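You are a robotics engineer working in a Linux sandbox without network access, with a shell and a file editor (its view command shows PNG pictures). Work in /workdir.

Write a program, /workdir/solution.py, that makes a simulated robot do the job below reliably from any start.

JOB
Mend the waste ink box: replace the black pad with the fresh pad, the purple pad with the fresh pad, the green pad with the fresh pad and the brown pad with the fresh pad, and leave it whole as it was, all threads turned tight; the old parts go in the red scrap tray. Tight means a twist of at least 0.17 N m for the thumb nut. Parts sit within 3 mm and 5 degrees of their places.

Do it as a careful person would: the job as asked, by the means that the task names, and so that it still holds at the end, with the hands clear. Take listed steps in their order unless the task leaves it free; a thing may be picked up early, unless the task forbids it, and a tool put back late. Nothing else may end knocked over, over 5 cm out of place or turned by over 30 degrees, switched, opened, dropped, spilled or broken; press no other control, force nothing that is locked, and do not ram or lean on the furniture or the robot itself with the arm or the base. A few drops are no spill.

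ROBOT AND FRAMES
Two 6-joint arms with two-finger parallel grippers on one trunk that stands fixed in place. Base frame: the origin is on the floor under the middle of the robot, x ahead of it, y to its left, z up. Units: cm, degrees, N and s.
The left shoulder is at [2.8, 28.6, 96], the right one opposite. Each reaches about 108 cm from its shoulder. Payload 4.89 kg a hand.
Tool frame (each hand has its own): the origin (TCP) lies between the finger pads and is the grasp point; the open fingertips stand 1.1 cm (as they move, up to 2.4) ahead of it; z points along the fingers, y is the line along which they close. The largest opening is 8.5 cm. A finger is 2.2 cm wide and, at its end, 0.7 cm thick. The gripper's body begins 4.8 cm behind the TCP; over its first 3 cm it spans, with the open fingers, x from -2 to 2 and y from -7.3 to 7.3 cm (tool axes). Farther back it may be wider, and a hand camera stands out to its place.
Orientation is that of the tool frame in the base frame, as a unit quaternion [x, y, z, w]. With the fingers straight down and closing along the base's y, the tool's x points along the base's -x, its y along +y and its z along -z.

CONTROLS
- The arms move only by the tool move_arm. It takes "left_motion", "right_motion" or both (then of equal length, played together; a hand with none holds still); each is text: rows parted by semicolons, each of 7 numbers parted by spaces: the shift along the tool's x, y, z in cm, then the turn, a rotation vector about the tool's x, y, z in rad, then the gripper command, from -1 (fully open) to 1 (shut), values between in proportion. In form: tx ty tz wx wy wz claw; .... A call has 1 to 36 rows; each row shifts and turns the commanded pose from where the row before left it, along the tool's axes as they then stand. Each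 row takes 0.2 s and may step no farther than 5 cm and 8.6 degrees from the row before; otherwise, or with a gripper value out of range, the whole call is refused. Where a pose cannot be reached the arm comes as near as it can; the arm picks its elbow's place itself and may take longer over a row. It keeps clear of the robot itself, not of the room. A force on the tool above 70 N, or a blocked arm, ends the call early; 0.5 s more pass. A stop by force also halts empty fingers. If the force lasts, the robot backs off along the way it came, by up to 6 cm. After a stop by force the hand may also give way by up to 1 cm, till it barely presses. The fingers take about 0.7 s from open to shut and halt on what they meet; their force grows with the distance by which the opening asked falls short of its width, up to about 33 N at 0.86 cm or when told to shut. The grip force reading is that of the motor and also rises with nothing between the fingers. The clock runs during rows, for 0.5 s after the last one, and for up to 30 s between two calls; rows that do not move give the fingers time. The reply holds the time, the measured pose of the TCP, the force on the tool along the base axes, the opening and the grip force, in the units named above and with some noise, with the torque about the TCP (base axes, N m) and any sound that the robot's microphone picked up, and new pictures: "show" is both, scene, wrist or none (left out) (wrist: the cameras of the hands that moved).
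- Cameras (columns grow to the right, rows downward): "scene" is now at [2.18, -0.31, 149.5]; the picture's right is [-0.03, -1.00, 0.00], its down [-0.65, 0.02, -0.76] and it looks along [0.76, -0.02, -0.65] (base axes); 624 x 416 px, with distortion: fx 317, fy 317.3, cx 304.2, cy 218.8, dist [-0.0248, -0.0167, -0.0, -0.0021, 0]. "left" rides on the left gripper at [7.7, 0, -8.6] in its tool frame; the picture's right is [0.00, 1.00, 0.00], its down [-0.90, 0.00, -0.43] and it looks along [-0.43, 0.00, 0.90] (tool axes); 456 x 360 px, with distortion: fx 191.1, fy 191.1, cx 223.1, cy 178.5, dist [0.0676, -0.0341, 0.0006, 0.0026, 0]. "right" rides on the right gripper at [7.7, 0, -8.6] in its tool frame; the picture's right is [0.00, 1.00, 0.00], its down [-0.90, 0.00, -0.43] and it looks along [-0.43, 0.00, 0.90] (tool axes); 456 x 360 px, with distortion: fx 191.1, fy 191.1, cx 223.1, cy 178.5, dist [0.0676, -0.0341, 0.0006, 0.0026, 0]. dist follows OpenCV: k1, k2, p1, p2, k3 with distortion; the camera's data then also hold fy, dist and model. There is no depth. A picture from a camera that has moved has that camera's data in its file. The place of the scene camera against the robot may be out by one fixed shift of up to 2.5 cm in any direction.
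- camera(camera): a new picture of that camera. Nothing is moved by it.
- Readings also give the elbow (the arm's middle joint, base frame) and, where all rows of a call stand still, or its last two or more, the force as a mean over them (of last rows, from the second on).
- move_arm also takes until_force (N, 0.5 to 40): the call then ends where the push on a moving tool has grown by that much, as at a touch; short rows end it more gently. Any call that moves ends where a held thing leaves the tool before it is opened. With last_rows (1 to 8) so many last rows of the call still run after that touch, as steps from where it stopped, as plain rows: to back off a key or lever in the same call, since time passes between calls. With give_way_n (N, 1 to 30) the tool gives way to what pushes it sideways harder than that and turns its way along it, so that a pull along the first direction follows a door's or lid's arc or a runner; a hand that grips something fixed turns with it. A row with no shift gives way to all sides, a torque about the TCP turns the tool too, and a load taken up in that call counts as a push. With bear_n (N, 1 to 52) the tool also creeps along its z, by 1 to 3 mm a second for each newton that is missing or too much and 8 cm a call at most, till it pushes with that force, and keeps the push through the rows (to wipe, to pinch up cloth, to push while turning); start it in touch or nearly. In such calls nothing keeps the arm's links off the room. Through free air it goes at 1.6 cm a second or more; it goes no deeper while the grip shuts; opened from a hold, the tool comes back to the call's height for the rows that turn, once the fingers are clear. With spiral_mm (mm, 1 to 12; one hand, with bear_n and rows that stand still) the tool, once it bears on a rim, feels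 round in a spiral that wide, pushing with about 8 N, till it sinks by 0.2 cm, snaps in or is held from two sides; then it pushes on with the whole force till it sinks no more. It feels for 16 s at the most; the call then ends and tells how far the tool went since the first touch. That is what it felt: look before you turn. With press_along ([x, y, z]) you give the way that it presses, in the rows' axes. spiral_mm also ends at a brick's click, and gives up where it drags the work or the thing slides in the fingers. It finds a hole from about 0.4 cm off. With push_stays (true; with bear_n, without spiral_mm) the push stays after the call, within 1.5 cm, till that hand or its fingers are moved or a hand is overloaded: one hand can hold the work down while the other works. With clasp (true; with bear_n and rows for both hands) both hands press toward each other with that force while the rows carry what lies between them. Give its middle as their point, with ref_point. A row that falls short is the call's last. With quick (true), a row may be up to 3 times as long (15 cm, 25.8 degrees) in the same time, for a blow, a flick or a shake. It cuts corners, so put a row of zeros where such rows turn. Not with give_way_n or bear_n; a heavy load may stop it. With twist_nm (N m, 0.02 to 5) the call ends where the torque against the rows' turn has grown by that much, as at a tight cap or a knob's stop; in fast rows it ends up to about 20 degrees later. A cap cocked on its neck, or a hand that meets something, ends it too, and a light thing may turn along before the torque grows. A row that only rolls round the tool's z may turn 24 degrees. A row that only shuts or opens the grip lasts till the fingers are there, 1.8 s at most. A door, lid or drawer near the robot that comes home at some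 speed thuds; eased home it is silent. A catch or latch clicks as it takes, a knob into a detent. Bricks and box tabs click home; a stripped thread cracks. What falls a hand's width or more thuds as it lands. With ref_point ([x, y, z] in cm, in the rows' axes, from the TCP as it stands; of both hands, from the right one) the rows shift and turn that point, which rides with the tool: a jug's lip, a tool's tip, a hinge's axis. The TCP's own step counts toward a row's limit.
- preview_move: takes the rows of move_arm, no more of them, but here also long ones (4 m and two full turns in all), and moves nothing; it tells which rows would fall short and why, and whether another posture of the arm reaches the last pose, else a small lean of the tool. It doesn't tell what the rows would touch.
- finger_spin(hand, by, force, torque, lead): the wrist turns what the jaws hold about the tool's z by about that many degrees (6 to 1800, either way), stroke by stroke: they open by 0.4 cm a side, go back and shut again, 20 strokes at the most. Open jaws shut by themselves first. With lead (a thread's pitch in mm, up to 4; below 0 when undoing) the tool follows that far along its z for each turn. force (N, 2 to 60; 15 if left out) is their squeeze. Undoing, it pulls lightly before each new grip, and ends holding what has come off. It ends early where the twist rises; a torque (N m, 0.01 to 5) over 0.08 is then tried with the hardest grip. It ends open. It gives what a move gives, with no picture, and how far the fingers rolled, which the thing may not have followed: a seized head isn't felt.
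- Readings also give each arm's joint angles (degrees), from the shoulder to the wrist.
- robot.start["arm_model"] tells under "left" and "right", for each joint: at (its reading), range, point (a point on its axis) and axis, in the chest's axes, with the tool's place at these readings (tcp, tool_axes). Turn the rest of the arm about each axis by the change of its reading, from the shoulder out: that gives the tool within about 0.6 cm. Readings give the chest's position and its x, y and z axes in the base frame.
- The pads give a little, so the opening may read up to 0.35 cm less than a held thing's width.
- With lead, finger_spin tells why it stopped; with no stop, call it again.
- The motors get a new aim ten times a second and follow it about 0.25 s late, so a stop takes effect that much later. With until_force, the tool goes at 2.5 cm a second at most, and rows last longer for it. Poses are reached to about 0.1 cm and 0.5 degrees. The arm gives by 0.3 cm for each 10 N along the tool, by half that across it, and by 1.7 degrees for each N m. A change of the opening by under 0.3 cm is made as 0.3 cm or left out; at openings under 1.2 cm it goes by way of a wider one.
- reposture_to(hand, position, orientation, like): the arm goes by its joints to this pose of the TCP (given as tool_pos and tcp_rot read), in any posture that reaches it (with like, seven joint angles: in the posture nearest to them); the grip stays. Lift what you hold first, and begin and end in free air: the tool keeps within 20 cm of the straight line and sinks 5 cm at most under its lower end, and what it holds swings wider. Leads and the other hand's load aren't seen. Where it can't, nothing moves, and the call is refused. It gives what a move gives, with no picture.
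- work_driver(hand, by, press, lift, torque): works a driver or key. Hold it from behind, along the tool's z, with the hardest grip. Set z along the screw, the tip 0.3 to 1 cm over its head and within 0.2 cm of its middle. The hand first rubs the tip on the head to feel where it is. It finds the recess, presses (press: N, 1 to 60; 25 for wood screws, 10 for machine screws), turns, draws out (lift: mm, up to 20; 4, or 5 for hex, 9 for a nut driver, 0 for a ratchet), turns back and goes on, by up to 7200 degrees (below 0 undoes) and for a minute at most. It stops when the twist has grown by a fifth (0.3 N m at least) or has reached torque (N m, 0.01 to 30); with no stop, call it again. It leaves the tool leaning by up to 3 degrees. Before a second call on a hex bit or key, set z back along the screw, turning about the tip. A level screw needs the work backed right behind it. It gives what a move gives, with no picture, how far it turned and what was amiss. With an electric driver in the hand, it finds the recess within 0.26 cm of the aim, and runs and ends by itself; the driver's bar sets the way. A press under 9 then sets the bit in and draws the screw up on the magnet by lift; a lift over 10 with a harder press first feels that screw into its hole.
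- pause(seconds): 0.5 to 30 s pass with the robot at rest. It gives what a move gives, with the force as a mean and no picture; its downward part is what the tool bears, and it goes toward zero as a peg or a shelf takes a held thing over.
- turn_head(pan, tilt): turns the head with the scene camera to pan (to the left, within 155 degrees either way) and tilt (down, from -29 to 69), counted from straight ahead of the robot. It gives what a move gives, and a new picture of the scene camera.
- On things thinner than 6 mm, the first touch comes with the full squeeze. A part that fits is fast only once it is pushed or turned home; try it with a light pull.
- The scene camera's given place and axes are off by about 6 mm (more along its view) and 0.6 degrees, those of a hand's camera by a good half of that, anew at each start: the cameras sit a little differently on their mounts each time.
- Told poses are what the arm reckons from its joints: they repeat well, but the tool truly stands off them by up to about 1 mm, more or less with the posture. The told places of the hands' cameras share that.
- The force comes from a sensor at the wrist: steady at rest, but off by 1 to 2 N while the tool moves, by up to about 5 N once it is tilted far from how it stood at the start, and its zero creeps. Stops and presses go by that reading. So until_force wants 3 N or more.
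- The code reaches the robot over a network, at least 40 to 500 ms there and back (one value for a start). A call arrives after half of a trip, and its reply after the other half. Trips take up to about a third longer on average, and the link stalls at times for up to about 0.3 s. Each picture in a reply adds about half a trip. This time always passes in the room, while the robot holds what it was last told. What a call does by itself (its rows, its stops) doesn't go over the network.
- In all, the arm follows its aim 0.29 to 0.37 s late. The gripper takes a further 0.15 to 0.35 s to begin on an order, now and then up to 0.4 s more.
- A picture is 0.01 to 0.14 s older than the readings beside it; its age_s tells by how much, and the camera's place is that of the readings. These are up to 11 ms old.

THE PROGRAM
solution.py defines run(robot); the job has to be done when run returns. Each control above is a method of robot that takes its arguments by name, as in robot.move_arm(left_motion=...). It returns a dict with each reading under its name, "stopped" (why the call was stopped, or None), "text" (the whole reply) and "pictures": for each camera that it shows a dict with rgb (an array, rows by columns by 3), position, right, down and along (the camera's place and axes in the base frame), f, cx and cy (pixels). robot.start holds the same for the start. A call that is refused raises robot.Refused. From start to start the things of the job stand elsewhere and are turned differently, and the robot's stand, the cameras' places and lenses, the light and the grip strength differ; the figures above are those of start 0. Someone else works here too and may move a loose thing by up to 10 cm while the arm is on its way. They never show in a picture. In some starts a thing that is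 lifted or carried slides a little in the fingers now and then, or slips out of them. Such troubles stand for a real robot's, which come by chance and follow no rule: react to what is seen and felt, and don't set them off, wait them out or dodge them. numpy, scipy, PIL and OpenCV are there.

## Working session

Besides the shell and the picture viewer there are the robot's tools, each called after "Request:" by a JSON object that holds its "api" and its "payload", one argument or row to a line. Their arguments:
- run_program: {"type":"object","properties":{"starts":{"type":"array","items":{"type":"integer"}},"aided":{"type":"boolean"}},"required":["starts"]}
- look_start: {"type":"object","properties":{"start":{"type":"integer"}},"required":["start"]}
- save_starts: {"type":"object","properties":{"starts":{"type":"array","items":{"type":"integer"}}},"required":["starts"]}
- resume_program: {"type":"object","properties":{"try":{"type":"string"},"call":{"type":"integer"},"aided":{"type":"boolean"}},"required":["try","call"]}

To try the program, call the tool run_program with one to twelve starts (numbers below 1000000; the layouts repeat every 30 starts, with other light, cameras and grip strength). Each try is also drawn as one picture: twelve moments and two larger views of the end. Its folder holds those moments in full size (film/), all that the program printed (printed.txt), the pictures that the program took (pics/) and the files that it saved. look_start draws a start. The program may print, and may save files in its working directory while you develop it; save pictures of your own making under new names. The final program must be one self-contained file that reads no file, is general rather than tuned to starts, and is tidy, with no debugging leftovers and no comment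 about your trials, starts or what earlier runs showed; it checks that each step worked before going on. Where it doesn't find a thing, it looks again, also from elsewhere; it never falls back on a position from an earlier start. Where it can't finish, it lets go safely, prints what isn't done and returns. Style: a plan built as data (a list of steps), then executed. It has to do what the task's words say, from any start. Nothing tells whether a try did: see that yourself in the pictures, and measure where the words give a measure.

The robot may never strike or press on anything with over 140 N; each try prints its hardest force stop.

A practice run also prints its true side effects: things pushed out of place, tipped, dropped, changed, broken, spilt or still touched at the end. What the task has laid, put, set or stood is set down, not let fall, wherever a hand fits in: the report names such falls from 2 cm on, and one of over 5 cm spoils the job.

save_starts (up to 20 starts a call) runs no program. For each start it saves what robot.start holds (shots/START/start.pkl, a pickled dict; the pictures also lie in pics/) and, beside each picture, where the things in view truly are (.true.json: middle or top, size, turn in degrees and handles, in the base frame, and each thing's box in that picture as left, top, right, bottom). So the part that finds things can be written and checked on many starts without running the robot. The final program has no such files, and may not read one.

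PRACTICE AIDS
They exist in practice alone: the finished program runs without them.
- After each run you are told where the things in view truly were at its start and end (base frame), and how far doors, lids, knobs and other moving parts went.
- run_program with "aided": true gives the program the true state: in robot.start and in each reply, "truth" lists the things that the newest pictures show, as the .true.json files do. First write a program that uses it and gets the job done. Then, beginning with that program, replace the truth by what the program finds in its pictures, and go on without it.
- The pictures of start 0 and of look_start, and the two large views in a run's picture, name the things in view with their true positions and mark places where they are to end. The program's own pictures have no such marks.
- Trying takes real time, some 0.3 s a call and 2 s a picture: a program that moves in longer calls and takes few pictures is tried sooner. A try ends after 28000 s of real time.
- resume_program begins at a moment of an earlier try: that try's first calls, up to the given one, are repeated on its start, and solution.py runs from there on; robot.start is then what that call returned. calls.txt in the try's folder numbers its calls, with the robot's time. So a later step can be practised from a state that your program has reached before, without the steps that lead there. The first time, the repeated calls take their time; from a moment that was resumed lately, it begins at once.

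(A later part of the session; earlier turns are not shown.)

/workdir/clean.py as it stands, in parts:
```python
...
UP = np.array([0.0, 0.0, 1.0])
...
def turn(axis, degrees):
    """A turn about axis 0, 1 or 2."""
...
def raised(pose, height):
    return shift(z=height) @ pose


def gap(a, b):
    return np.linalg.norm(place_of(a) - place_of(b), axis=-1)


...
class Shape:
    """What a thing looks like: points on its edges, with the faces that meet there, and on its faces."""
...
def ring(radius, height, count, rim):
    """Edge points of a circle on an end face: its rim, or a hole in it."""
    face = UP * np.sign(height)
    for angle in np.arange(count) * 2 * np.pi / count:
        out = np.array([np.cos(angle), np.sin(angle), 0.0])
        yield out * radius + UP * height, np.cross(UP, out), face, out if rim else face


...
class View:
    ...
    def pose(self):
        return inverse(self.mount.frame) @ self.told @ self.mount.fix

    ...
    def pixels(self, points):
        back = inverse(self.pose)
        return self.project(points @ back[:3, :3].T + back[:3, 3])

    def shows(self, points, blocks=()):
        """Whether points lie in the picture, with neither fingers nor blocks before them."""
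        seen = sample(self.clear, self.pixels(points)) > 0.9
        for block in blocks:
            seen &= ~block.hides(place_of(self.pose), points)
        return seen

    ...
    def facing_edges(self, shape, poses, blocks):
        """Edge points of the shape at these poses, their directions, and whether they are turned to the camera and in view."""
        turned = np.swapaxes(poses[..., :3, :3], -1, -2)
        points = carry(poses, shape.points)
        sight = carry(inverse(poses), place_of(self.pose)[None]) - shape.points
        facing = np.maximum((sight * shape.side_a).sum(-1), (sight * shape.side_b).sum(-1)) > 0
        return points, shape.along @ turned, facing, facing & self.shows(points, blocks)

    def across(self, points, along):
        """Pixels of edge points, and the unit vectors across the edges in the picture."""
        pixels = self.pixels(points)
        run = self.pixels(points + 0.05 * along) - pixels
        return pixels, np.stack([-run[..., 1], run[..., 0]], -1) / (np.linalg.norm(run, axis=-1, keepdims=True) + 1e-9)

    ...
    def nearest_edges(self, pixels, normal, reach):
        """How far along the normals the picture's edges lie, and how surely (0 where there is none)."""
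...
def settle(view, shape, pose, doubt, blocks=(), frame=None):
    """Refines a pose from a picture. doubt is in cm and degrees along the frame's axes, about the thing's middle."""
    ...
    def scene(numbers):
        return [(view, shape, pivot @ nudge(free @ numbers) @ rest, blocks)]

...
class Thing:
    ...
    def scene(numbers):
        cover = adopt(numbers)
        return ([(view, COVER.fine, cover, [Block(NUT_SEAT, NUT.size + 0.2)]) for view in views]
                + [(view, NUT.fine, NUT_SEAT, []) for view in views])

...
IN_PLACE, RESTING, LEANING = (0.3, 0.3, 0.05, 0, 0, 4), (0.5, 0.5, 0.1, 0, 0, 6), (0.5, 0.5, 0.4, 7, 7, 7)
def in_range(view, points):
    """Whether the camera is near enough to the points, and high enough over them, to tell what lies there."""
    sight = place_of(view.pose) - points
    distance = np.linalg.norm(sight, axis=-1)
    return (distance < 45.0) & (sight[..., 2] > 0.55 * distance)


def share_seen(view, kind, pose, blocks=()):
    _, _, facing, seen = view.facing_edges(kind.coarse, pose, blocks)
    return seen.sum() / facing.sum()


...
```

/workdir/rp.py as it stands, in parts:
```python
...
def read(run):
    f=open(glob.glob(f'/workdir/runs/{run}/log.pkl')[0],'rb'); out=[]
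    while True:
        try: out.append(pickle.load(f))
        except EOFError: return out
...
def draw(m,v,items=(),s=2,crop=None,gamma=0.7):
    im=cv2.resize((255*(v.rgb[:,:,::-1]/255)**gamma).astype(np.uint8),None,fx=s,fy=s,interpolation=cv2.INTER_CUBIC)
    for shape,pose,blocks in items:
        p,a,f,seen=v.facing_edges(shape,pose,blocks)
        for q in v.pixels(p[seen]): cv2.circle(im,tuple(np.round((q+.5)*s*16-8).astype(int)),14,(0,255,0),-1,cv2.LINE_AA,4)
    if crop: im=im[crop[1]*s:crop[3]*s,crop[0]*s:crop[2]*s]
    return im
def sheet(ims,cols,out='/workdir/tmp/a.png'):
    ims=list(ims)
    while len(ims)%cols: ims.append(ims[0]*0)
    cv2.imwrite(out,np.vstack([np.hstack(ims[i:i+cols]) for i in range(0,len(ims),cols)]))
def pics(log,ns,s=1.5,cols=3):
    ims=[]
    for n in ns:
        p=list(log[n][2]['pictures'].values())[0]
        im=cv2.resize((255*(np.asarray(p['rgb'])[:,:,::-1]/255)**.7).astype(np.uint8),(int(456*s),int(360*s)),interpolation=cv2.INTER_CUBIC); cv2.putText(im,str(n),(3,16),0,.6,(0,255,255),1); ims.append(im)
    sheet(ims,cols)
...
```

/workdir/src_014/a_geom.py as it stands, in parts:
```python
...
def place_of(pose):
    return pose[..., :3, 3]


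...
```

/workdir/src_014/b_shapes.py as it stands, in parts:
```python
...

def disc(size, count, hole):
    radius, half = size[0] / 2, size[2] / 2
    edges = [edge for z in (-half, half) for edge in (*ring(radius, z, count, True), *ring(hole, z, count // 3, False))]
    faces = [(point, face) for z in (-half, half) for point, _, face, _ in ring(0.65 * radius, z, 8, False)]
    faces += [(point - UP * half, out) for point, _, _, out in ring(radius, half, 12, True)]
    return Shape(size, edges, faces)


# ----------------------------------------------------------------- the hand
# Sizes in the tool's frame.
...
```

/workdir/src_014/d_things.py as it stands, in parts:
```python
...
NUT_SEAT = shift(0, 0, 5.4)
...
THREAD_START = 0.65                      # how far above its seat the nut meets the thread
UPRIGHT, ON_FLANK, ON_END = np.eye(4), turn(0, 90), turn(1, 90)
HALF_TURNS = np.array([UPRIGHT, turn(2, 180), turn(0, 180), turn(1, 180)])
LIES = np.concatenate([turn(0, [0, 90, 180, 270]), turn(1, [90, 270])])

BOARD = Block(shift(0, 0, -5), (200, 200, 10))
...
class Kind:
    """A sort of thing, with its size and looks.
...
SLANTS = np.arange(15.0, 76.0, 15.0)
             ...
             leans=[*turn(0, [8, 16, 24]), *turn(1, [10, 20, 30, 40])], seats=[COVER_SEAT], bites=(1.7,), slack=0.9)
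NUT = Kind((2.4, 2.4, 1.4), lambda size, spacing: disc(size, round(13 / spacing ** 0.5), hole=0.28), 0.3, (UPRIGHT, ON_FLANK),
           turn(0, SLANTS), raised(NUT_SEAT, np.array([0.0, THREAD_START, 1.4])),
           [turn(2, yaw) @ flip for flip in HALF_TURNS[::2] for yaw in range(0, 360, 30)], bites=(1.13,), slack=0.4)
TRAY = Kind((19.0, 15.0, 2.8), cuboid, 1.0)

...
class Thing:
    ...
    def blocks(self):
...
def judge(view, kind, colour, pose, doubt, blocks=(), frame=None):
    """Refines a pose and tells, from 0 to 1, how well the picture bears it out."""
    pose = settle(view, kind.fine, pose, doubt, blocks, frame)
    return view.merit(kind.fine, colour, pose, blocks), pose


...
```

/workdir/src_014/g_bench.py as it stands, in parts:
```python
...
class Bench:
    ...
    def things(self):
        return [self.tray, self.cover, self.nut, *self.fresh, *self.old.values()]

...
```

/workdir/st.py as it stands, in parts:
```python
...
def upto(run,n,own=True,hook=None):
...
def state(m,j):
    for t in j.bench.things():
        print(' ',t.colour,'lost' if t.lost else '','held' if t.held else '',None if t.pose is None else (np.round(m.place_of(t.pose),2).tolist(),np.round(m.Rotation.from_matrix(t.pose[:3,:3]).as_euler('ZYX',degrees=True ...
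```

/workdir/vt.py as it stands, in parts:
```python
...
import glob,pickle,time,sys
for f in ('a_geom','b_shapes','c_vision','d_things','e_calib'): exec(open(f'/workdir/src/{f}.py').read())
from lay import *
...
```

```bash
cd /workdir && cat spy.py build.py rp.py st.py tr.py mock.py ev.py ds2.py; ls runs; ls runs/014 runs/014/*19*
```

```text
import pickle, time, traceback
class Spy:
    def __init__(s, robot):
        s.robot, s.start, s.Refused, s.n = robot, robot.start, robot.Refused, 0
        s.f = open('log.pkl', 'wb'); pickle.dump(('start', {}, robot.start), s.f); s.t = 0
    def __getattr__(s, name):
        def call(**kw):
            r = getattr(s.robot, name)(**kw); s.n += 1; s.t = r.get('t', s.t)
            pickle.dump((name, kw, r), s.f); s.f.flush()
            return r
        return call
_run, _carry = run, Job.carry_out
def _carry_out(self, step):
    ok = _carry(self, step)
    if not ok or 'scrap' not in step.aim: print('%s@%d/%.0f' % (step.aim.split()[0] if ok else 'FAILED ' + step.aim, self.robot.n, self.robot.t), end=' ')
    return ok
Job.carry_out = _carry_out
def run(robot):
    try: _run(Spy(robot))
    except Exception: print(traceback.format_exc()[-1200:])
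import glob,sys
src=''.join(open(f).read() for f in sorted(glob.glob('/workdir/src/[a-i]_*.py')))
open('/workdir/clean.py','w').write(src)
extra=''.join('\n\n'+open(f).read() for f in sys.argv[1:])
open('/workdir/solution.py','w').write(src+extra)
# offline replay of a logged run, with the source that the run used (or the present one)
import sys,pickle,glob,types,numpy as np,cv2
def read(run):
    f=open(glob.glob(f'/workdir/runs/{run}/log.pkl')[0],'rb'); out=[]
    while True:
        try: out.append(pickle.load(f))
        except EOFError: return out
def source(run=None):
    src=open(f'/workdir/runs/{run}/solution.py').read().split('import pickle, time, traceback')[0] if run else open('/workdir/clean.py').read()
    m=types.ModuleType('sol'); sys.modules['sol']=m; exec(compile(src,'sol','exec'),m.__dict__); return m
class End(BaseException): pass
class Replay:
    class Refused(Exception): pass
    def __init__(s,log): s.log=log; s.n=0; s.start=log[0][2]; s.truth=[]
    def __getattr__(s,name):
        def call(**kw):
            s.n+=1
            if s.n>=len(s.log): raise End('end of log')
            nm,k,r=s.log[s.n]
            if nm!=name or set(k)!=set(kw): raise End(f'diverged at {s.n}: {nm} {list(k)} / {name} {list(kw)}')
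            if r.get('pictures'): s.truth=r.get('truth',[])
            s.last=r
            return r
        return call
def brief(log,a,b):
    from scipy.spatial.transform import Rotation as R
    for i in range(a,min(b+1,len(log))):
        nm,k,r=log[i]; h='left' if 'left_motion' in k else 'right'
        if nm!='move_arm': print(i,nm); continue
        rows=k[h+'_motion'].split(';'); e=(R.from_quat(r[h+'_tcp_rot'])*R.from_quat([0,1,0,0]).inv()).as_euler('ZYX',degrees=True)
        ex=[f'{a}={v}' for a,v in r.items() if not a.startswith(('left_','right_','chest','head')) and 'joints allow' not in a and a not in('t','text','pictures','stopped','truth')]
        print(i,'%.0f'%r['t'],h[0],len(rows),{a:v for a,v in k.items() if 'motion' not in a} or '',r[h+'_tool_pos'],'%.1f %.1f %.1f'%tuple(e),'F',r[h+'_wrist_force'],'Tz',r[h+'_torque'][2],'w %.2f/%.2f'%(r[h+'_width'],(1-float(rows[-1].split()[6]))*4.25),'gf',r[h+'_grasp_force'],(r['stopped'] or '')[:150],*ex)
def draw(m,v,items=(),s=2,crop=None,gamma=0.7):
    im=cv2.resize((255*(v.rgb[:,:,::-1]/255)**gamma).astype(np.uint8),None,fx=s,fy=s,interpolation=cv2.INTER_CUBIC)
    for shape,pose,blocks in items:
        p,a,f,seen=v.facing_edges(shape,pose,blocks)
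        for q in v.pixels(p[seen]): cv2.circle(im,tuple(np.round((q+.5)*s*16-8).astype(int)),14,(0,255,0),-1,cv2.LINE_AA,4)
    if crop: im=im[crop[1]*s:crop[3]*s,crop[0]*s:crop[2]*s]
    return im
def sheet(ims,cols,out='/workdir/tmp/a.png'):
    ims=list(ims)
    while len(ims)%cols: ims.append(ims[0]*0)
    cv2.imwrite(out,np.vstack([np.hstack(ims[i:i+cols]) for i in range(0,len(ims),cols)]))
def pics(log,ns,s=1.5,cols=3):
    ims=[]
    for n in ns:
        p=list(log[n][2]['pictures'].values())[0]
        im=cv2.resize((255*(np.asarray(p['rgb'])[:,:,::-1]/255)**.7).astype(np.uint8),(int(456*s),int(360*s)),interpolation=cv2.INTER_CUBIC); cv2.putText(im,str(n),(3,16),0,.6,(0,255,255),1); ims.append(im)
    sheet(ims,cols)
def trace(run,own=True,lo=0,hi=9999,show=(),quiet=False):
    log=read(run); m=source(run if own else None); rb=Replay(log); ims=[]; rec=[]
    review=m.Job.review; judge=m.judge; depth=[0]; notes=[]
    def j(view,kind,colour,pose,doubt,blocks=()):
        r=judge(view,kind,colour,pose,doubt,blocks)
        if sys._getframe(1).f_code.co_name=='review': notes.append((colour,r[0],r[1]))
        return r
    m.judge=j
    def err(view,colour,pose):
        name={'white':'fresh pad','blue':'box cover','yellow':'thumb nut','red':'scrap tray'}.get(colour,colour+' pad')
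        p=m.place_of(view.mount.frame@pose); c=[np.array(t['centre']) for t in rb.truth if t['name']==name]
        return min((p-x for x in c),key=np.linalg.norm) if c else np.full(3,np.nan)
    def rv(self,view,target=None):
        notes.clear(); was=[t for t in self.bench.things() if t.lost]
        r=review(self,view,target)
        for c,me,p in notes: rec.append((rb.n,c,me,err(view,c,p),target is not None and target.colour==c and m.gap(target.pose,p)<1))
        if lo<=rb.n<=hi and not quiet:
            print(rb.n,'moved' if r else '',' '.join('%s%s %.2f/%.2f'%('*' if target and target.colour==c and m.gap(target.pose,p)<1 else '',c[:3],me,np.linalg.norm(err(view,c,p))) for c,me,p in notes),
              *['LOST '+t.colour for t in self.bench.things() if t.lost],*['FOUND %s %.2f'%(t.colour,np.linalg.norm(err(view,t.colour,t.pose))) for t in was if not t.lost])
        if rb.n in show: ims.append(draw(m,view,[(t.kind.fine,t.pose,self.bench.blocks(t)) for t in self.bench.things() if t.pose is not None and not t.held]))
        if rb.n>hi: raise End('')
        return r
    m.Job.review=rv
    try: m.run(rb)
    except End as e: print(e)
    if ims: sheet(ims,2)
    return rec
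# replays a run up to a call and returns (module, job, replay)
import rp,sys,numpy as np
def upto(run,n,own=True,hook=None):
    log=rp.read(run)[:n+1]; m=rp.source(run if own else None); rb=rp.Replay(log); job=[]
    init=m.Job.__init__
    def ini(s,r): init(s,r); job.append(s)
    m.Job.__init__=ini
    if hook: hook(m,rb,job)
    try: m.run(rb)
    except rp.End as e: pass
    return m,job[0],rb
def state(m,j):
    for t in j.bench.things():
        print(' ',t.colour,'lost' if t.lost else '','held' if t.held else '',None if t.pose is None else (np.round(m.place_of(t.pose),2).tolist(),np.round(m.Rotation.from_matrix(t.pose[:3,:3]).as_euler('ZYX',degrees=True),1).tolist()))
# trace of a run: beliefs against the truth. usage: tr.py RUN lo hi
import rp,sys,pickle,numpy as np
from st import *
NAMES={'white':'fresh pad','blue':'box cover','yellow':'thumb nut','red':'scrap tray'}
def trace(run,lo=0,hi=9999,own=True):
    out=[]; ds=[]
    def hook(m,rb,job):
        def true(t,P):
            c=[x for x in rb.last.get('truth',[]) if x['name']==NAMES.get(t.colour,t.colour+' pad')]
            if not c: return None
            return min(c,key=lambda x:np.linalg.norm(np.array(x['centre'])-P[:3,3]))
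        def say(*a):
            if lo<=rb.n<=hi: out.append('%d '%rb.n+' '.join(map(str,a)))
        send=m.Arm.send; last=[None]
        def snd(arm,steps,**how):
            load,hold=arm.load,arm.hold
            try: return send(arm,steps,**how)
            finally:
                if load and rb.n<len(rb.log):
                    P=arm.frame@arm.tool@hold; x=true(load,P); r=rb.last
                    if x:
                        d=np.array(x['centre'])-P[:3,3]
                        if last[0] is None or last[0][0] is not load: last[0]=(load,np.zeros(3),0)
                        tl=round(float(np.degrees(np.arccos(np.abs(P[2,:3]).max().clip(0,1)))))
                        if np.linalg.norm(d-last[0][1])>0.35 or abs(x['tilt']-tl-last[0][2])>4:
                            say('load',load.colour,'off',np.round(d,1).tolist(),'tilt',x['tilt'],'/',tl,'w',arm.reading('width'),'gf',arm.reading('grasp_force'),'z %.1f'%(arm.tool@hold)[2,3]); last[0]=(load,d,x['tilt']-tl)
                    if r['stopped'] and 'until_force' not in how and 'bear_n' not in how: say('STOP',r['stopped'][:110])
                    if 'bear_n' in how: say('spiral',(r['stopped'] or '')[:120])
        m.Arm.send=snd
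        rev=m.review
        def rv(bench,view,target=None):
            was={t:(t.lost,t.pose) for t in bench.things()}
            r=rev(bench,view,target); s=[]
            for t,(l,p) in was.items():
                if t.lost!=l or (p is not None and (m.gap(p,t.pose)>0.6 or m.angle_between(p,t.pose)>8)) or (t is target and r):
                    P=view.mount.frame@t.pose; x=true(t,P)
                    s.append('%s%s %s %s err %s'%('*'*(t is target),t.colour,'LOST' if t.lost else 'found' if l else 'moved',np.round(m.place_of(t.pose),1).tolist(),x and '%.1f t%s'%(np.linalg.norm(np.array(x['centre'])-P[:3,3]),x['tilt'])))
                elif t is target:
                    P=view.mount.frame@t.pose; x=true(t,P)
                    if x and np.linalg.norm(np.array(x['centre'])-P[:3,3])>0.4: s.append('*%s UNSEEN err %s t%s'%(t.colour,np.round(np.array(x['centre'])-P[:3,3],1).tolist(),x['tilt']))
            if s: say('; '.join(s))
            return r
        m.review=rv
        if hasattr(m,'regauge'):
            rg=m.regauge
            def g(bench,view,arm):
                h=arm.hold; r=rg(bench,view,arm)
                if r: say('regauged',np.round(m.place_of(arm.tool@arm.hold)-m.place_of(arm.tool@h),1).tolist(),'%.0f deg'%m.angle_between(h,arm.hold))
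                return r
            m.regauge=g
        lw=m.Job.lower
        def lower(s,arm,end,slow=0.0,beyond=0.0):
            r=lw(s,arm,end,slow,beyond)
            if r>0.3 and (arm.load or not beyond): say('left %.2f'%r,arm.load and arm.load.colour,np.round(m.place_of(end),1).tolist())
            return r
        m.Job.lower=lower
        m.print=lambda *a:say(*a)
    upto(run,hi,own,hook)
    return out
def job(a):
    a=a.split(':'); return a[0]+'\n'+'\n'.join(trace(a[0],*map(int,a[1:])))
if __name__=='__main__':
    from multiprocessing import Pool
    for s in Pool(2).imap(job,sys.argv[1:]): print(s,flush=True)
# kinematic dry run of the planner: no physics, no pictures
import sys,time
from clean import *
import clean
from lay import *
class Fake:
    class Refused(Exception): pass
    def __init__(s,st):
        s.start=dict(st); s.rows=0; s.calls=0
        s.T={}
        for h in ('left','right'):
            T=shift(*st[h+'_tool_pos']); T[:3,:3]=Rotation.from_quat(st[h+'_tcp_rot']).as_matrix(); s.T[h]=T
    def move_arm(s,left_motion=None,right_motion=None,**kw):
        h='left' if left_motion else 'right'; rows=[list(map(float,r.split())) for r in (left_motion or right_motion).split(';')]
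        assert len(rows)<=36
        for r in rows:
            assert np.linalg.norm(r[:3])<=5 and (np.linalg.norm(r[3:6])<=np.radians(8.6) or (not any(r[:5]) and abs(r[5])<=np.radians(24))),r
            s.T[h]=s.T[h]@nudge(r[:6])
        s.rows+=len(rows); s.calls+=1
        return {h+'_tool_pos':place_of(s.T[h]).copy(),h+'_tcp_rot':Rotation.from_matrix(s.T[h][:3,:3]).as_quat(),h+'_width':(1-rows[-1][6])*4.25+0.4,'stopped':'twist' if 'twist_nm' in kw else None}
Arm.look=lambda s: s.send(np.zeros((1,6))) and None
clean.review=lambda *a: False
clean.regauge=lambda *a: False
class Dry(Job):
    def feel_nut(s,arm,doubt): Job.go(s,arm,tool_pose((0,0,10))); return 0.6
    def tighten(s,arm): s.grip_nut(arm,0,s.stroke_middle(arm)+60,1.5); arm.swing(-120); arm.grip(3.8); s.rise(arm); return .3
    def lower(s,arm,end,slow=0,beyond=0): return Job.lower(s,arm,end,slow,0)
    def nut_is_fast(s,arm): arm.glide(raised(arm.tool,1.2)); return False
    def put(s,move):
        Job.put(s,move)
        end=move.place@inverse(move.hold)
        s.log.append('%s%s%s(%.0f,%.0f)%.0f'%(move.arm.side[0].upper(),'*' if 'preparations' in move.goal.__qualname__ else ':',move.thing.colour[:3],*place_of(move.place)[:2],np.degrees(np.arccos(-end[2,2]))))
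def dry(n,rng=None,verbose=False):
    b,pads=layout(n); rb=Fake(start(n)); j=Dry(rb); j.log=[]
    for a in j.arms: j.park(a); a.frame=shift(b[0],b[1],74.6)
    j.arms.sort(key=lambda arm: -arm.posture(tool_pose((0, 0, 10)))[0]); j.located=True
    for a in j.arms:
        j.look_at((-2.0, 0.0, 0.0), 21.5, arms=[a]); [j.look_at((0.0, 0.0, RIM_HEIGHT), 9.0, yaw, [a]) for yaw in (-80.0, 0.0, 80.0)]; j.gauged.append(a)
    for along,yaw in LOOKOUTS: j.look_at((-2.0, along, 0.0), 21.5, yaw)
    rb.rows=rb.calls=0
    B=j.bench
    B.tray.pose,B.tray.lost=shift(-3.5,-21,1.4),False
    for t,(x,y,w) in zip(B.fresh,pads): t.pose,t.lost=shift(x-b[0],y-b[1],1.9)@turn(2,w+90),False
    order=[3,2,1,0]
    if rng is not None:
        order=rng.permutation(4)
        for t in rng.choice(B.fresh,2):
            for _ in range(100):
                rest=PAD.rests[rng.choice([0,0,1,2])]
                p=shift(*(place_of(t.pose)[:2]+rng.uniform(-8,8,2)),PAD.height(rest)/2)@turn(2,rng.uniform(0,360))@rest
                if (place_of(p)[:2]>BOARD_LOW+1).all() and (place_of(p)[:2]<BOARD_HIGH-1).all() and room(carry(p,PAD.skin)[None],B.blocks(t)[1:])[0]>0.5: t.pose=p; break
    def tell(s):
        for c,i in zip(OLD_COLOURS,order): B.bays[c]=BAYS[i]; B.old[c]=Thing(c+' pad',PAD,c,BAYS[i],lost=False,stuck=True)
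    t0=time.time()
    for step in PLAN[4:]:
        act=tell if step.action is Job.tell_pads_apart else step.action
        try: act(j,*step.about)
        except Trouble as e: j.log.append('FAIL %s: %s'%(step.aim,e)); break
        if not step.check(j,*step.about) and 'screw' not in step.aim: j.log.append('CHECK '+step.aim); break
    print(n,np.round(b[:2]).astype(int),'%.0fs cpu %.0fs sim'%(time.time()-t0,rb.rows*.2+rb.calls*.8),' '.join(j.log),flush=True)
    return j
if __name__=='__main__':
    for n in eval(sys.argv[1]): dry(n,np.random.default_rng(int(sys.argv[2])*100+n) if len(sys.argv)>2 else None)
import sys,pickle,glob,numpy as np
from clean import *
KIND={'blue':COVER,'yellow':NUT,'red':TRAY}
def scene(e):
    mt=Mount(); mt.frame,mt.fix=e['frame'],e['fix']
    v=View(e['pic'],mt,e['tool'],e['width']); v.balance(board_points(1.5))
    B=Bench([]); things=[]; load=None
    for c,p,yaw,tilt,size in e['truth']:
        t=Thing(c,KIND.get(c,PAD),c,inverse(mt.frame)@shift(*p)@turn(2,yaw+90),lost=False); t.tilt=tilt; things.append(t)
    if e['load']:
        P=e['tool']@e['hold']; c=[t for t in things if t.colour==e['load']]
        load=min(c,key=lambda t:gap(t.pose,P)); load.held=True
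    B.things=lambda: things
    extra=[Block(P,load.kind.size+0.6)] if load else []
    return v,B,things,load,extra
def in_range(view, points):
    sight = place_of(view.pose) - points
    distance = np.linalg.norm(sight, axis=-1)
    return (distance < 45.0) & (sight[..., 2] > 0.55 * distance)
def search(v,B,t,extra):
    floor=B.surface(0.5 if t.kind is TRAY else 0.3); floor=floor[in_range(v,floor)]; bl=B.blocks()+extra
    s=sightings(v,t.kind,t.colour,resting_poses(v,t.kind,t.colour,floor,t.kind.rests,np.arange(0,180,9.),bl),(0.5,0.5,0.1,0,0,6),bl)
    s=sorted([(m-0.15*(p[2,3]-t.kind.height(p)/2>1.0),p) for m,p in s],key=lambda x:-x[0])
    if t.kind is TRAY: return s if t.lost else []
    return [x for x in s if room(carry(x[1],t.kind.skin*0.6)[None],[b for o in B.lying() for b in o.blocks()]+extra+FITTINGS[:1])[0]>-0.3]
def one(e):
    v,B,things,load,extra=scene(e); out=[]; done=set()
    for t in things:
        if t.held or t.tilt>3: continue
        bl=B.blocks(t)+extra
        _,_,f,s=v.facing_edges(t.kind.coarse,t.pose,bl); share=s.sum()/f.sum()
        if not in_range(v,place_of(t.pose)) or share<0.2: continue
        me,p=judge(v,t.kind,t.colour,t.pose,(0.3,0.3,0.05,0,0,4*(t.kind is not NUT)),bl)
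        r=dict(run=e['run'],n=e['n'],c=t.colour,box=t.in_box(),share=share,merit=me,err=gap(p,t.pose),hue=v.colour_match(t.kind.fine,t.colour,t.pose,bl),spill=0)
        if not t.in_box() and t.colour not in done and e['n']%2 and (e['run'][-2:]!='t2' or e['n']<112):
            done.add(t.colour)
            fs=search(v,B,t,extra) if t.colour in('white','black') else []; r['false']=fs[0][0] if fs else 0; r['fpose']=fs[0][1] if fs else None
            t.lost=True; s=search(v,B,t,extra); t.lost=False
            r['found']=(s[0][0],gap(s[0][1],t.pose)) if s else (0,99)
        out.append(r)
    return out
if __name__=='__main__':
    from multiprocessing import Pool
    D=[e for f in sorted(glob.glob('tmp/ds_%s*.pkl'%sys.argv[1])) for e in pickle.load(open(f,'rb'))]
    R=sum(Pool(2).map(one,D,1),[]); pickle.dump(R,open('tmp/ev.pkl','wb'))
# pictures of a run with the truth, with the calibration taken from a replay of the run's beginning
import rp,sys,pickle,numpy as np
from st import upto
NAMES={'fresh pad':'white','box cover':'blue','thumb nut':'yellow','scrap tray':'red',**{c+' pad':c for c in('black','purple','green','brown')}}
def go(run):
    def hook(m,rb,job):
        def stop(s): raise rp.End()
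        m.Job.find_all=stop
        m.PLAN[3]=m.PLAN[3]._replace(action=stop)
    m,j,rb=upto(run,200,hook=hook); log=rp.read(run); out=[]
    for n in range(rb.n+1,len(log)):
        r=log[n][2]
        for side,p in r.get('pictures',{}).items():
            arm=[a for a in j.arms if a.side==side][0]; arm.readings.update(r)
            out.append(dict(run=run,n=n,pic=p,frame=arm.frame,fix=arm.fix,tool=arm.tool,width=arm.reading('width'),load=None,loaded=arm.reading('grasp_force')>2,hold=None,
                truth=[(NAMES[t['name']],t['centre'],t['yaw'],t['tilt'],t['size']) for t in r['truth'] if t['name'] in NAMES]))
    pickle.dump(out[:60],open(f'/workdir/tmp/ds_{run}.pkl','wb')); print(run,len(out),np.round(j.arms[0].frame[:3,3],2),np.round(j.arms[1].frame[:3,3],2))
from multiprocessing import Pool
if __name__=='__main__': Pool(2).map(go,sys.argv[1:],1)
002_start1
004_start0
005_start0
006_start0
007_start0
008_start0
009_start1
009_start16
009_start2
009_start3
009_start7
009_start8
010_start0
010_start16
010_start2
010_start7
011_start0
012_start0
013_start10
013_start11
013_start12
013_start13
013_start14
013_start15
013_start17
013_start2
013_start4
013_start5
013_start6
013_start9
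014_start10
014_start13
014_start14
014_start15
014_start17
014_start18
014_start19
014_start2
014_start20
014_start4
014_start6
014_start9ls: cannot access 'runs/014': No such file or directory
ls: cannot access 'runs/014/*19*': No such file or directory
```

```bash
cd /workdir && export OMP_NUM_THREADS=1 OPENBLAS_NUM_THREADS=1 && cat runs/014_start19/printed.txt | head -20; python3 - <<'E'
import rp,numpy as np
log=rp.read('014_start19')
ns=[i for i,l in enumerate(log) if l[2].get('pictures') and i>0]
print(ns,len(log))
for t in log[0][2]['truth']: print(t['name'],t['centre'],t['yaw'])
rp.pics(log,ns[-6:],s=1.3)
E
```

```text
find@5/10 measure@18/36 measure@27/57 find@31/89 take@90/225 take@103/260 tell@105/264 fit@131/322 fit@158/388 While trying to fit a fresh pad in place of the green one: no hand can move the fresh pad
While trying to fit a fresh pad in place of the green one: no hand can move the fresh pad
While trying to fit a fresh pad in place of the green one: no hand can move the fresh pad
While trying to fit a fresh pad in place of the green one: no hand can move the fresh pad
While trying to fit a fresh pad in place of the green one: no hand can move the fresh pad
While trying to fit a fresh pad in place of the green one: no hand can move the fresh pad
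FAILED fit a fresh pad in place of the green one@171/415 Not done: fit a fresh pad in place of the green one; put the brown pad in the scrap tray; fit a fresh pad in place of the brown one; put the cover on; screw the thumb nut on tight; see that the old pads lie in the tray.
[3, 5, 7, 9, 11, 13, 21, 23, 25, 27, 29, 31, 85, 90, 92, 98, 103, 105, 107, 113, 118, 120, 126, 131, 133, 139, 144, 146, 152, 158, 160, 166, 171] 173
fresh pad [68.7, 28.5, 76.5] 39.0
fresh pad [85.7, 19.0, 76.5] -115.0
fresh pad [76.3, 29.9, 76.5] 136.0
fresh pad [73.5, 7.7, 76.5] 14.0
box cover [81.7, 2.0, 78.2] -90.0
thumb nut [81.7, 2.0, 80.0] -90.0Traceback (most recent call last):
  File "<stdin>", line 5, in <module>
KeyError: 'centre'
```

View /workdir/tmp/a.png

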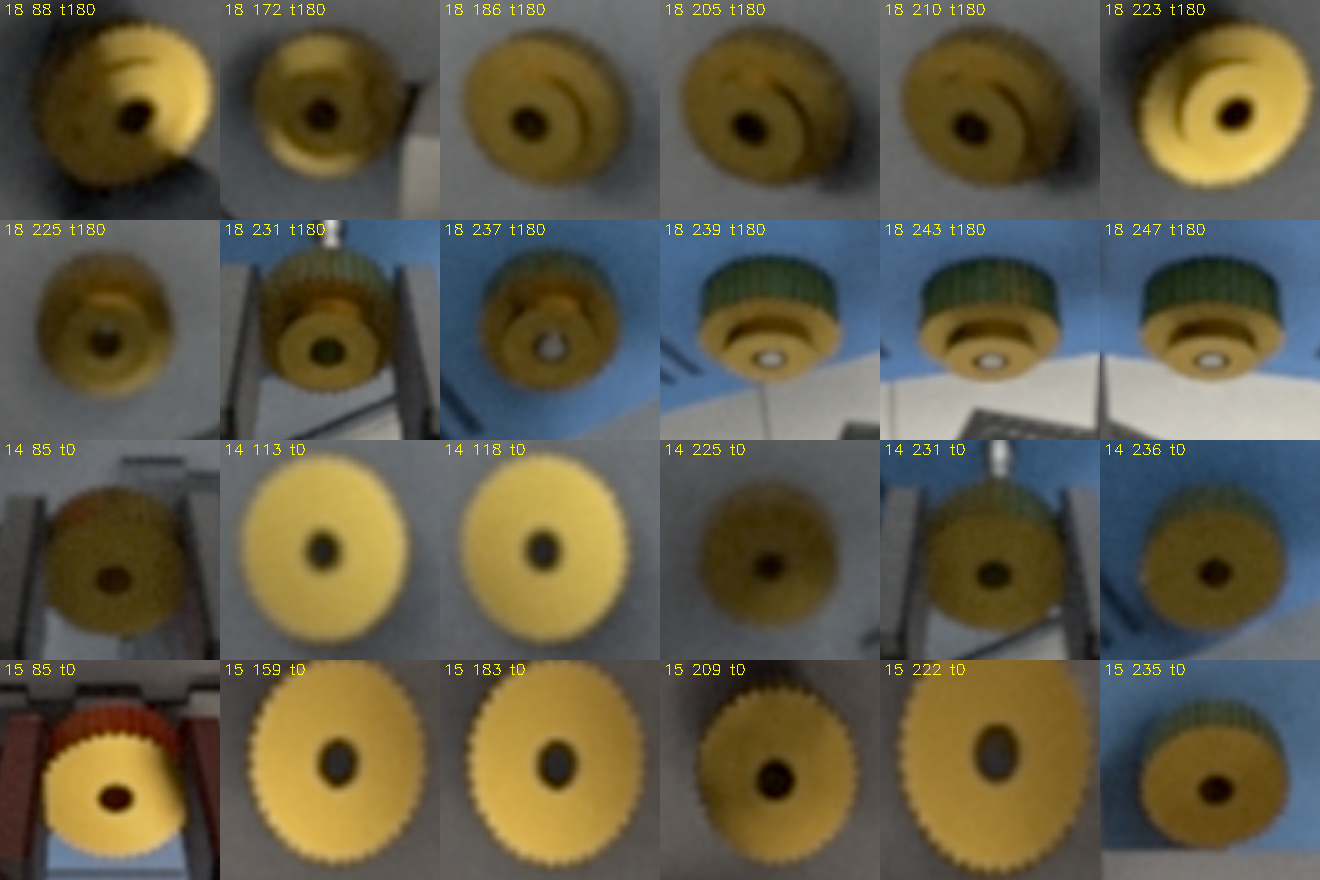

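```bash
cd /workdir && export OMP_NUM_THREADS=1 OPENBLAS_NUM_THREADS=1 && python3 - <<'E'
import rp,numpy as np
from st import *
ims=[]
def hook(m,rb,job):
    bs=m.best_sighting
    def b(bench,view,thing,within=np.inf):
        r=bs(bench,view,thing,within)
        print(rb.n,thing.colour,'%.2f'%r[0],None if r[1] is None else np.round(m.place_of(r[1]),1))
        return r
    m.best_sighting=b
    rev=m.review
    def rv(bench,view,target=None):
        r=rev(bench,view,target)
        ims.append(rp.draw(m,view,[(t.kind.fine,t.pose,bench.blocks(t)) for t in bench.things() if t.pose is not None and not t.held],s=1.5*1 and 2))
        return r
    m.review=rv
m,j,rb=upto('014_start19',32,hook=hook)
state(m,j)
rp.sheet(ims,2)
E
```

```text
29 white 0.80 [ 4.  17.1  1.9]
29 white 0.71 [-8.2  5.8  1.9]
29 white 0.44 [-13.1  26.6   1.9]
29 white 0.44 [-13.1  26.6   1.9]
31 white 0.51 [-8.3  6.   1.8]
31 white 0.56 [  7.5 -16.8   1.9]
31 white 0.52 [  7.4 -22.8   1.9]
  red   ([-3.5, -21.02, 1.4], [0.0, 0.0, 0.0])
  blue   ([0.0, 0.0, 3.65], [0.0, 0.0, 0.0])
  yellow   ([0.0, 0.0, 5.4], [0.0, 0.0, 0.0])
  white   ([4.0, 17.06, 1.85], [155.3, 0.0, 0.0])
  white   ([-8.23, 5.76, 1.85], [103.9, 0.0, 0.0])
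  white   ([7.5, -16.79, 1.9], [90.5, 0.0, 0.0])
  white   ([7.43, -22.76, 1.9], [91.1, 0.0, 0.0])
```

View /workdir/tmp/a.png

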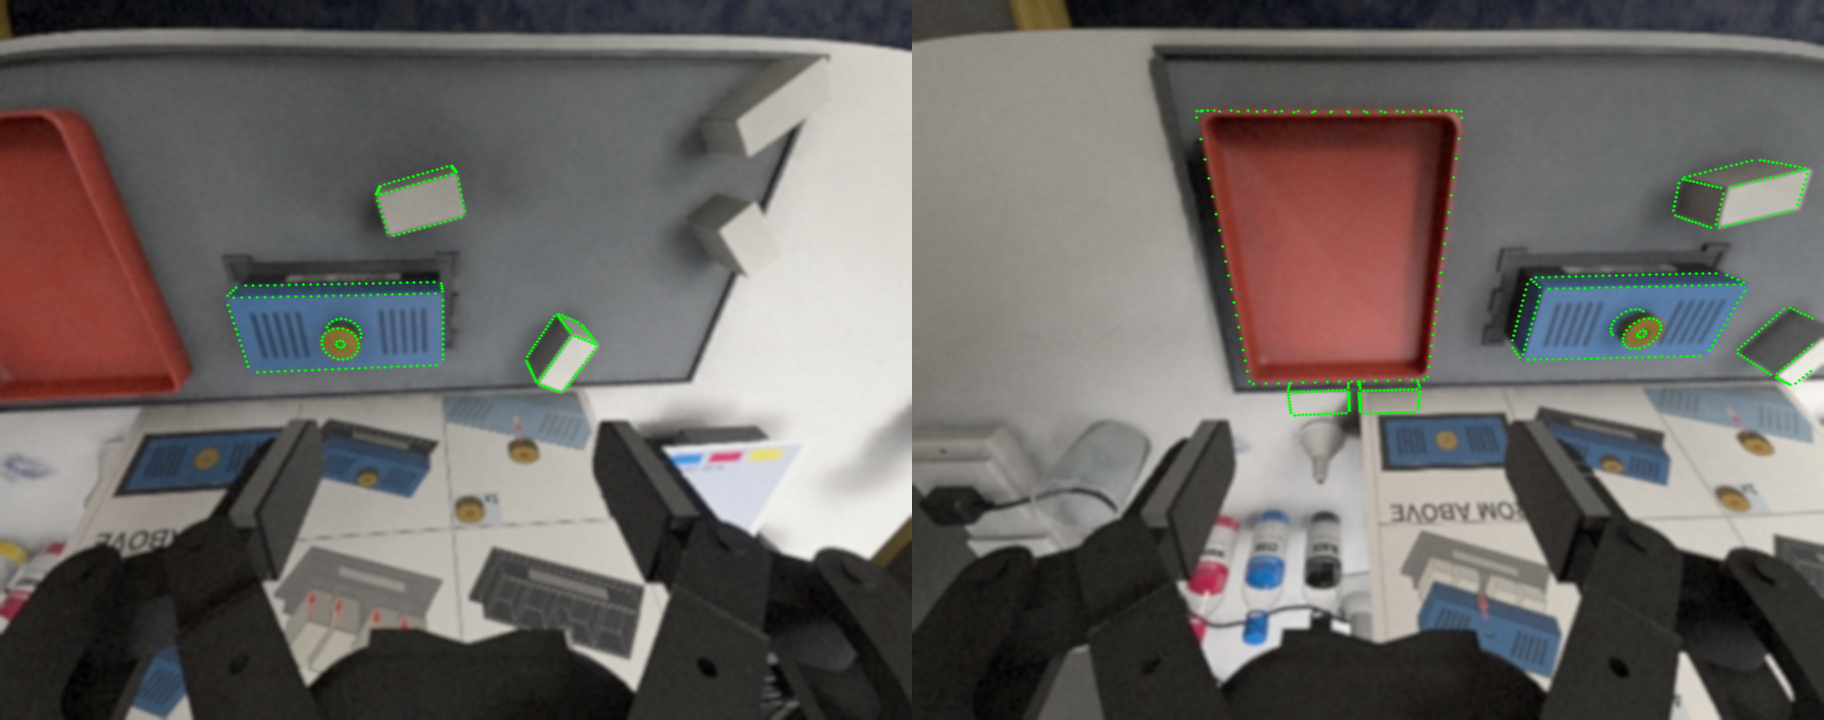

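```bash
cd /workdir && export OMP_NUM_THREADS=1 OPENBLAS_NUM_THREADS=1 && ls tmp/ds_* && cat > tmp/n1.py <<'E'
import pickle,numpy as np,rp
from clean import *
from ev import scene
def nut(r=1.2,zw=-0.25,rb=0.7,count=24,hole=0.28):
    edges=[*ring(r,0.7,count,True),*ring(hole,0.7,count//3,False),*ring(r,zw,count,True),*ring(rb,-0.7,count*2//3,False),*ring(hole,-0.7,count//3,False)]
    return Shape((2.4,2.4,1.4),edges,[(UP,UP)])
D=pickle.load(open('tmp/ds_014_start18.pkl','rb'))
items=[]
for e in D:
    v,B,things,load,extra=scene(e)
    for t in things:
        if t.colour=='yellow' and t.tilt>170 and not e['loaded']:
            d=np.linalg.norm(place_of(v.pose)-place_of(t.pose))
            if d<24 and v.shows(place_of(t.pose)[None])[0]: items.append((e['n'],v,t.pose@turn(0,180),d))
print([(n,round(d)) for n,v,p,d in items])
for zw in (-0.1,-0.2,-0.3,-0.4):
    row=[]
    for rb in (0.6,0.65,0.7,0.75,0.8):
        s=nut(zw=zw,rb=rb); ms=[]
        for n,v,p,d in items:
            q=settle(v,s,p,(0.2,0.2,0.05,0,0,0))
            pts,al,f,seen=v.facing_edges(s,q,())
            px,no=v.across(pts[seen],al[seen]); off,sure=v.nearest_edges(px,no,1.5)
            ms.append((sure*np.exp(-(off/0.7)**2)).mean())
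        row.append('%.3f'%np.mean(ms))
    print(zw,row)
ims=[]
s=nut(zw=-0.3,rb=0.7)
for n,v,p,d in items[:18]:
    q=settle(v,s,p,(0.2,0.2,0.05,0,0,0)); c=v.pixels(place_of(q)[None])[0].round().astype(int)
    if min(c)<24 or c[0]>430 or c[1]>335: continue
    ims.append(rp.draw(None,v,[(s,q,())],s=5,crop=(c[0]-22,c[1]-22,c[0]+22,c[1]+22)))
rp.sheet(ims,6)
E
python3 - < tmp/n1.py
```

```text
tmp/ds_010_start0.pkl
tmp/ds_010_start16.pkl
tmp/ds_010_start2.pkl
tmp/ds_010_start7.pkl
tmp/ds_013_start10.pkl
tmp/ds_013_start11.pkl
tmp/ds_013_start12.pkl
tmp/ds_013_start13.pkl
tmp/ds_013_start14.pkl
tmp/ds_013_start15.pkl
tmp/ds_013_start17.pkl
tmp/ds_013_start2.pkl
tmp/ds_013_start4.pkl
tmp/ds_013_start5.pkl
tmp/ds_013_start6.pkl
tmp/ds_013_start9.pkl
tmp/ds_014_start10.pkl
tmp/ds_014_start13.pkl
tmp/ds_014_start14.pkl
tmp/ds_014_start15.pkl
tmp/ds_014_start17.pkl
tmp/ds_014_start18.pkl
tmp/ds_014_start19.pkl
tmp/ds_014_start2.pkl
tmp/ds_014_start20.pkl
tmp/ds_014_start4.pkl
tmp/ds_014_start6.pkl
tmp/ds_014_start9.pkl
[(86, 22), (88, 18), (99, 19), (101, 20), (141, 24), (157, 20), (170, 22), (172, 18), (184, 20), (186, 19), (210, 18), (212, 19), (223, 19), (225, 18), (237, 15), (239, 15), (241, 19), (243, 14), (245, 19), (247, 14), (249, 19), (251, 14), (253, 19), (255, 14), (257, 19), (259, 14), (261, 19), (263, 14), (265, 19), (267, 14), (269, 19), (271, 14), (273, 19), (275, 14), (277, 19), (279, 14), (281, 19)]
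-0.1 ['0.349', '0.352', '0.388', '0.433', '0.446']
-0.2 ['0.404', '0.426', '0.464', '0.504', '0.506']
-0.3 ['0.458', '0.479', '0.525', '0.564', '0.557']
-0.4 ['0.436', '0.465', '0.500', '0.527', '0.520']
```

View /workdir/tmp/a.png

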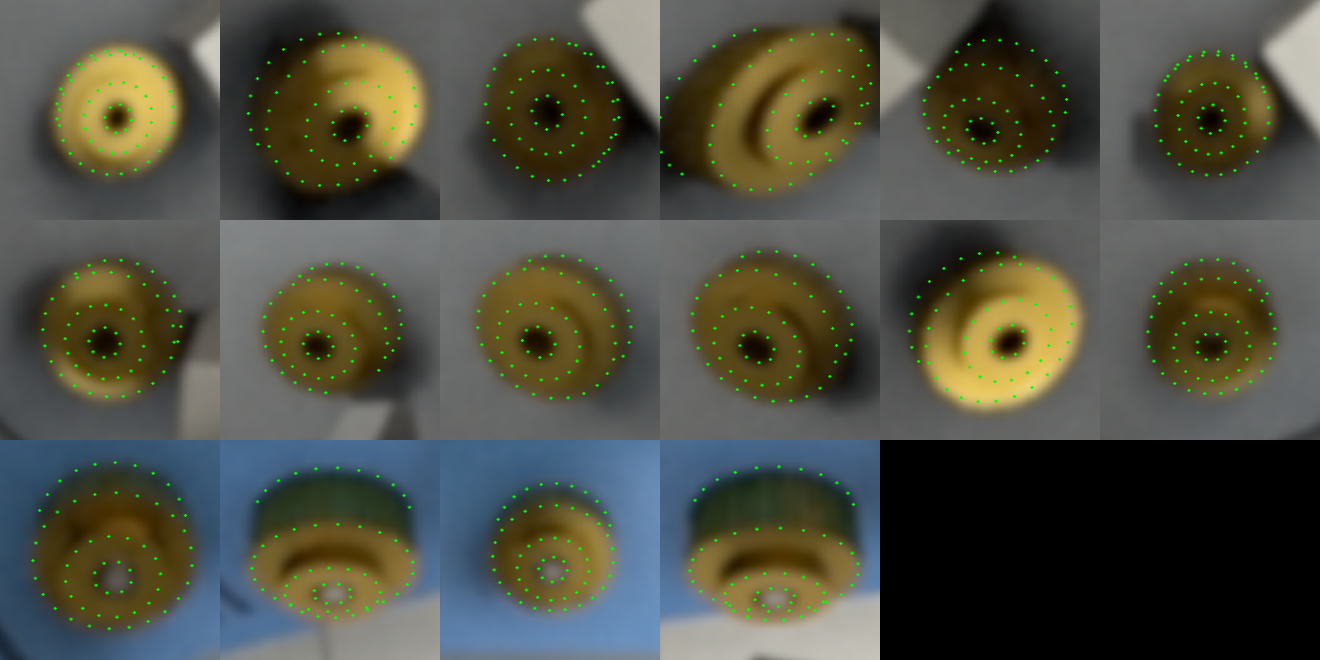

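```bash
cd /workdir && export OMP_NUM_THREADS=1 OPENBLAS_NUM_THREADS=1 && cat > tmp/ed.py <<'E'
def sub(f,a,b):
    p='/workdir/src/'+f+'.py'; s=open(p).read()
    assert s.count(a)==1,(f,s.count(a),a)
    open(p,'w').write(s.replace(a,b))
E
cat tmp/ed.py - > tmp/e1.py <<'E'
s=open('/workdir/src/b_shapes.py').read()
a=s[s.index('def disc('):s.index('# ----------------------------------------------------------------- the hand')]
sub('b_shapes',a,'''WHEEL_MIDDLE, BOSS_RADIUS, HOLE_RADIUS = 0.2, 0.75, 0.28


def thumb_nut(size, spacing):
    """A wheel with a boss under it, and a hole through both."""
    radius, half, count = size[0] / 2, size[2] / 2, round(13 / spacing ** 0.5)
    wheel = (2 * WHEEL_MIDDLE - half, half)
    edges = [edge for z in wheel for edge in ring(radius, z, count, True)]
    edges += [edge for z in (-half, half) for edge in ring(HOLE_RADIUS, z, count // 3, False)]
    edges += ring(BOSS_RADIUS, -half, count // 2, False)
    faces = [(point, face) for z in wheel for point, _, face, _ in ring(0.65 * radius, z, 8, False)]
    faces += [(point, out) for point, _, _, out in ring(radius, WHEEL_MIDDLE, 12, True)]
    return Shape(size, edges, faces)


''')
sub('d_things','''UPRIGHT, ON_FLANK, ON_END = np.eye(4), turn(0, 90), turn(1, 90)
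HALF_TURNS = np.array([UPRIGHT, turn(2, 180), turn(0, 180), turn(1, 180)])
LIES = np.concatenate([turn(0, [0, 90, 180, 270]), turn(1, [90, 270])])
''','''UPRIGHT, OVERTURNED, ON_FLANK, ON_END = np.eye(4), turn(0, 180), turn(0, 90), turn(1, 90)
HALF_TURNS = np.array([UPRIGHT, turn(2, 180), OVERTURNED, turn(1, 180)])
SIDEWAYS = np.concatenate([turn(0, [90, 270]), turn(1, [90, 270])])
LIES = np.array([UPRIGHT, OVERTURNED, *SIDEWAYS])
''')
s=open('/workdir/src/d_things.py').read()
a=s[s.index('NUT = Kind('):s.index('TRAY = Kind(')]
sub('d_things',a,'''NUT = Kind((2.4, 2.4, 1.4), thumb_nut, 0.3, (UPRIGHT, ON_FLANK), turn(0, SLANTS),
           [*raised(NUT_SEAT, np.array([0.0, THREAD_START, 1.4])), NUT_SEAT @ OVERTURNED],
           turn(2, np.arange(0, 360, 30)), bites=(1.13,), slack=0.4)
''')
E
python3 tmp/e1.py && python3 build.py spy.py && cat > tmp/n2.py <<'E'
import pickle,numpy as np,glob
from clean import *
from ev import scene
def one(f):
    out=[]
    for e in pickle.load(open(f,'rb')):
        if not any(c=='yellow' for c,*_ in e['truth']): continue
        v,B,things,load,extra=scene(e)
        for t in things:
            if t.colour=='yellow' and (t.tilt>177 or t.tilt<3) and t.pose[2,3]<6.3:
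                P=t.pose@(OVERTURNED if t.tilt>90 else UPRIGHT); bl=B.blocks(t)
                if gap(P,e['tool'])<3.5 or not in_range(v,place_of(P)) or share_seen(v,NUT,P,bl)<0.7: continue
                s=place_of(v.pose)-place_of(P); d=np.linalg.norm(s)
                a,p=judge(v,NUT,'yellow',P,IN_PLACE,bl); b,q=judge(v,NUT,'yellow',P@OVERTURNED,RESTING,bl)
                out.append((t.tilt>90,P[2,3]>3,d,np.degrees(np.arccos(s[2]/d)),a,b,gap(p,P),gap(q,P)))
    return out
from multiprocessing import Pool
R=np.array(sum(Pool(2).map(one,sorted(glob.glob('tmp/ds_01[34]*'))[::2]+['tmp/ds_014_start18.pkl']),[]))
for inv in (0,1):
  for stud in (0,1):
    for lo,hi in ((0,20),(20,50)):
      for a0,a1 in ((0,15),(15,30),(30,90)):
        r=R[(R[:,0]==inv)&(R[:,1]==stud)&(R[:,2]>=lo)&(R[:,2]<hi)&(R[:,3]>=a0)&(R[:,3]<a1)]
        if len(r): print('inv',inv,'stud',stud,'d',lo,'ang',a0,len(r),'true',np.percentile(r[:,4],[0,10,50]).round(2),'diff',np.percentile(r[:,4]-r[:,5],[0,10,50,100]).round(2),'err',np.percentile(r[:,6],[50,100]).round(2))
E
python3 - < tmp/n2.py
```

```text
inv 0 stud 0 d 0 ang 0 26 true [0.55 0.58 0.66] diff [0.18 0.2  0.25 0.29] err [0.12 0.23]
inv 0 stud 0 d 0 ang 15 39 true [0.44 0.48 0.62] diff [0.12 0.13 0.23 0.32] err [0.09 0.19]
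inv 0 stud 0 d 0 ang 30 10 true [0.5  0.55 0.73] diff [0.19 0.22 0.38 0.42] err [0.23 0.32]
inv 0 stud 0 d 20 ang 15 11 true [0.58 0.6  0.67] diff [0.24 0.25 0.27 0.29] err [0.12 0.22]
inv 0 stud 0 d 20 ang 30 54 true [0.5  0.56 0.72] diff [0.13 0.23 0.32 0.6 ] err [0.08 0.24]
inv 0 stud 1 d 0 ang 30 6 true [0.52 0.58 0.65] diff [0.25 0.3  0.37 0.37] err [0.15 0.19]
inv 0 stud 1 d 20 ang 15 1 true [0.74 0.74 0.74] diff [0.19 0.19 0.19 0.19] err [0.08 0.08]
inv 0 stud 1 d 20 ang 30 33 true [0.54 0.59 0.72] diff [0.04 0.12 0.18 0.43] err [0.13 0.28]
inv 1 stud 0 d 0 ang 15 7 true [0.51 0.54 0.56] diff [-0.07 -0.04 -0.01  0.04] err [0.13 0.17]
inv 1 stud 0 d 0 ang 30 2 true [0.42 0.43 0.49] diff [-0.03 -0.03 -0.01  0.01] err [0.07 0.08]
inv 1 stud 0 d 20 ang 0 3 true [0.49 0.53 0.68] diff [-0.12 -0.12 -0.11 -0.11] err [0.13 0.15]
inv 1 stud 0 d 20 ang 15 2 true [0.6 0.6 0.6] diff [-0.03 -0.03 -0.02 -0.02] err [0.11 0.12]
inv 1 stud 0 d 20 ang 30 2 true [0.63 0.63 0.65] diff [0.26 0.26 0.3  0.34] err [0.15 0.15]
inv 1 stud 1 d 0 ang 15 11 true [0.55 0.56 0.6 ] diff [-0.01 -0.01 -0.    0.25] err [0.15 0.16]
inv 1 stud 1 d 0 ang 30 1 true [0.5 0.5 0.5] diff [-0.03 -0.03 -0.03 -0.03] err [0.14 0.14]
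```

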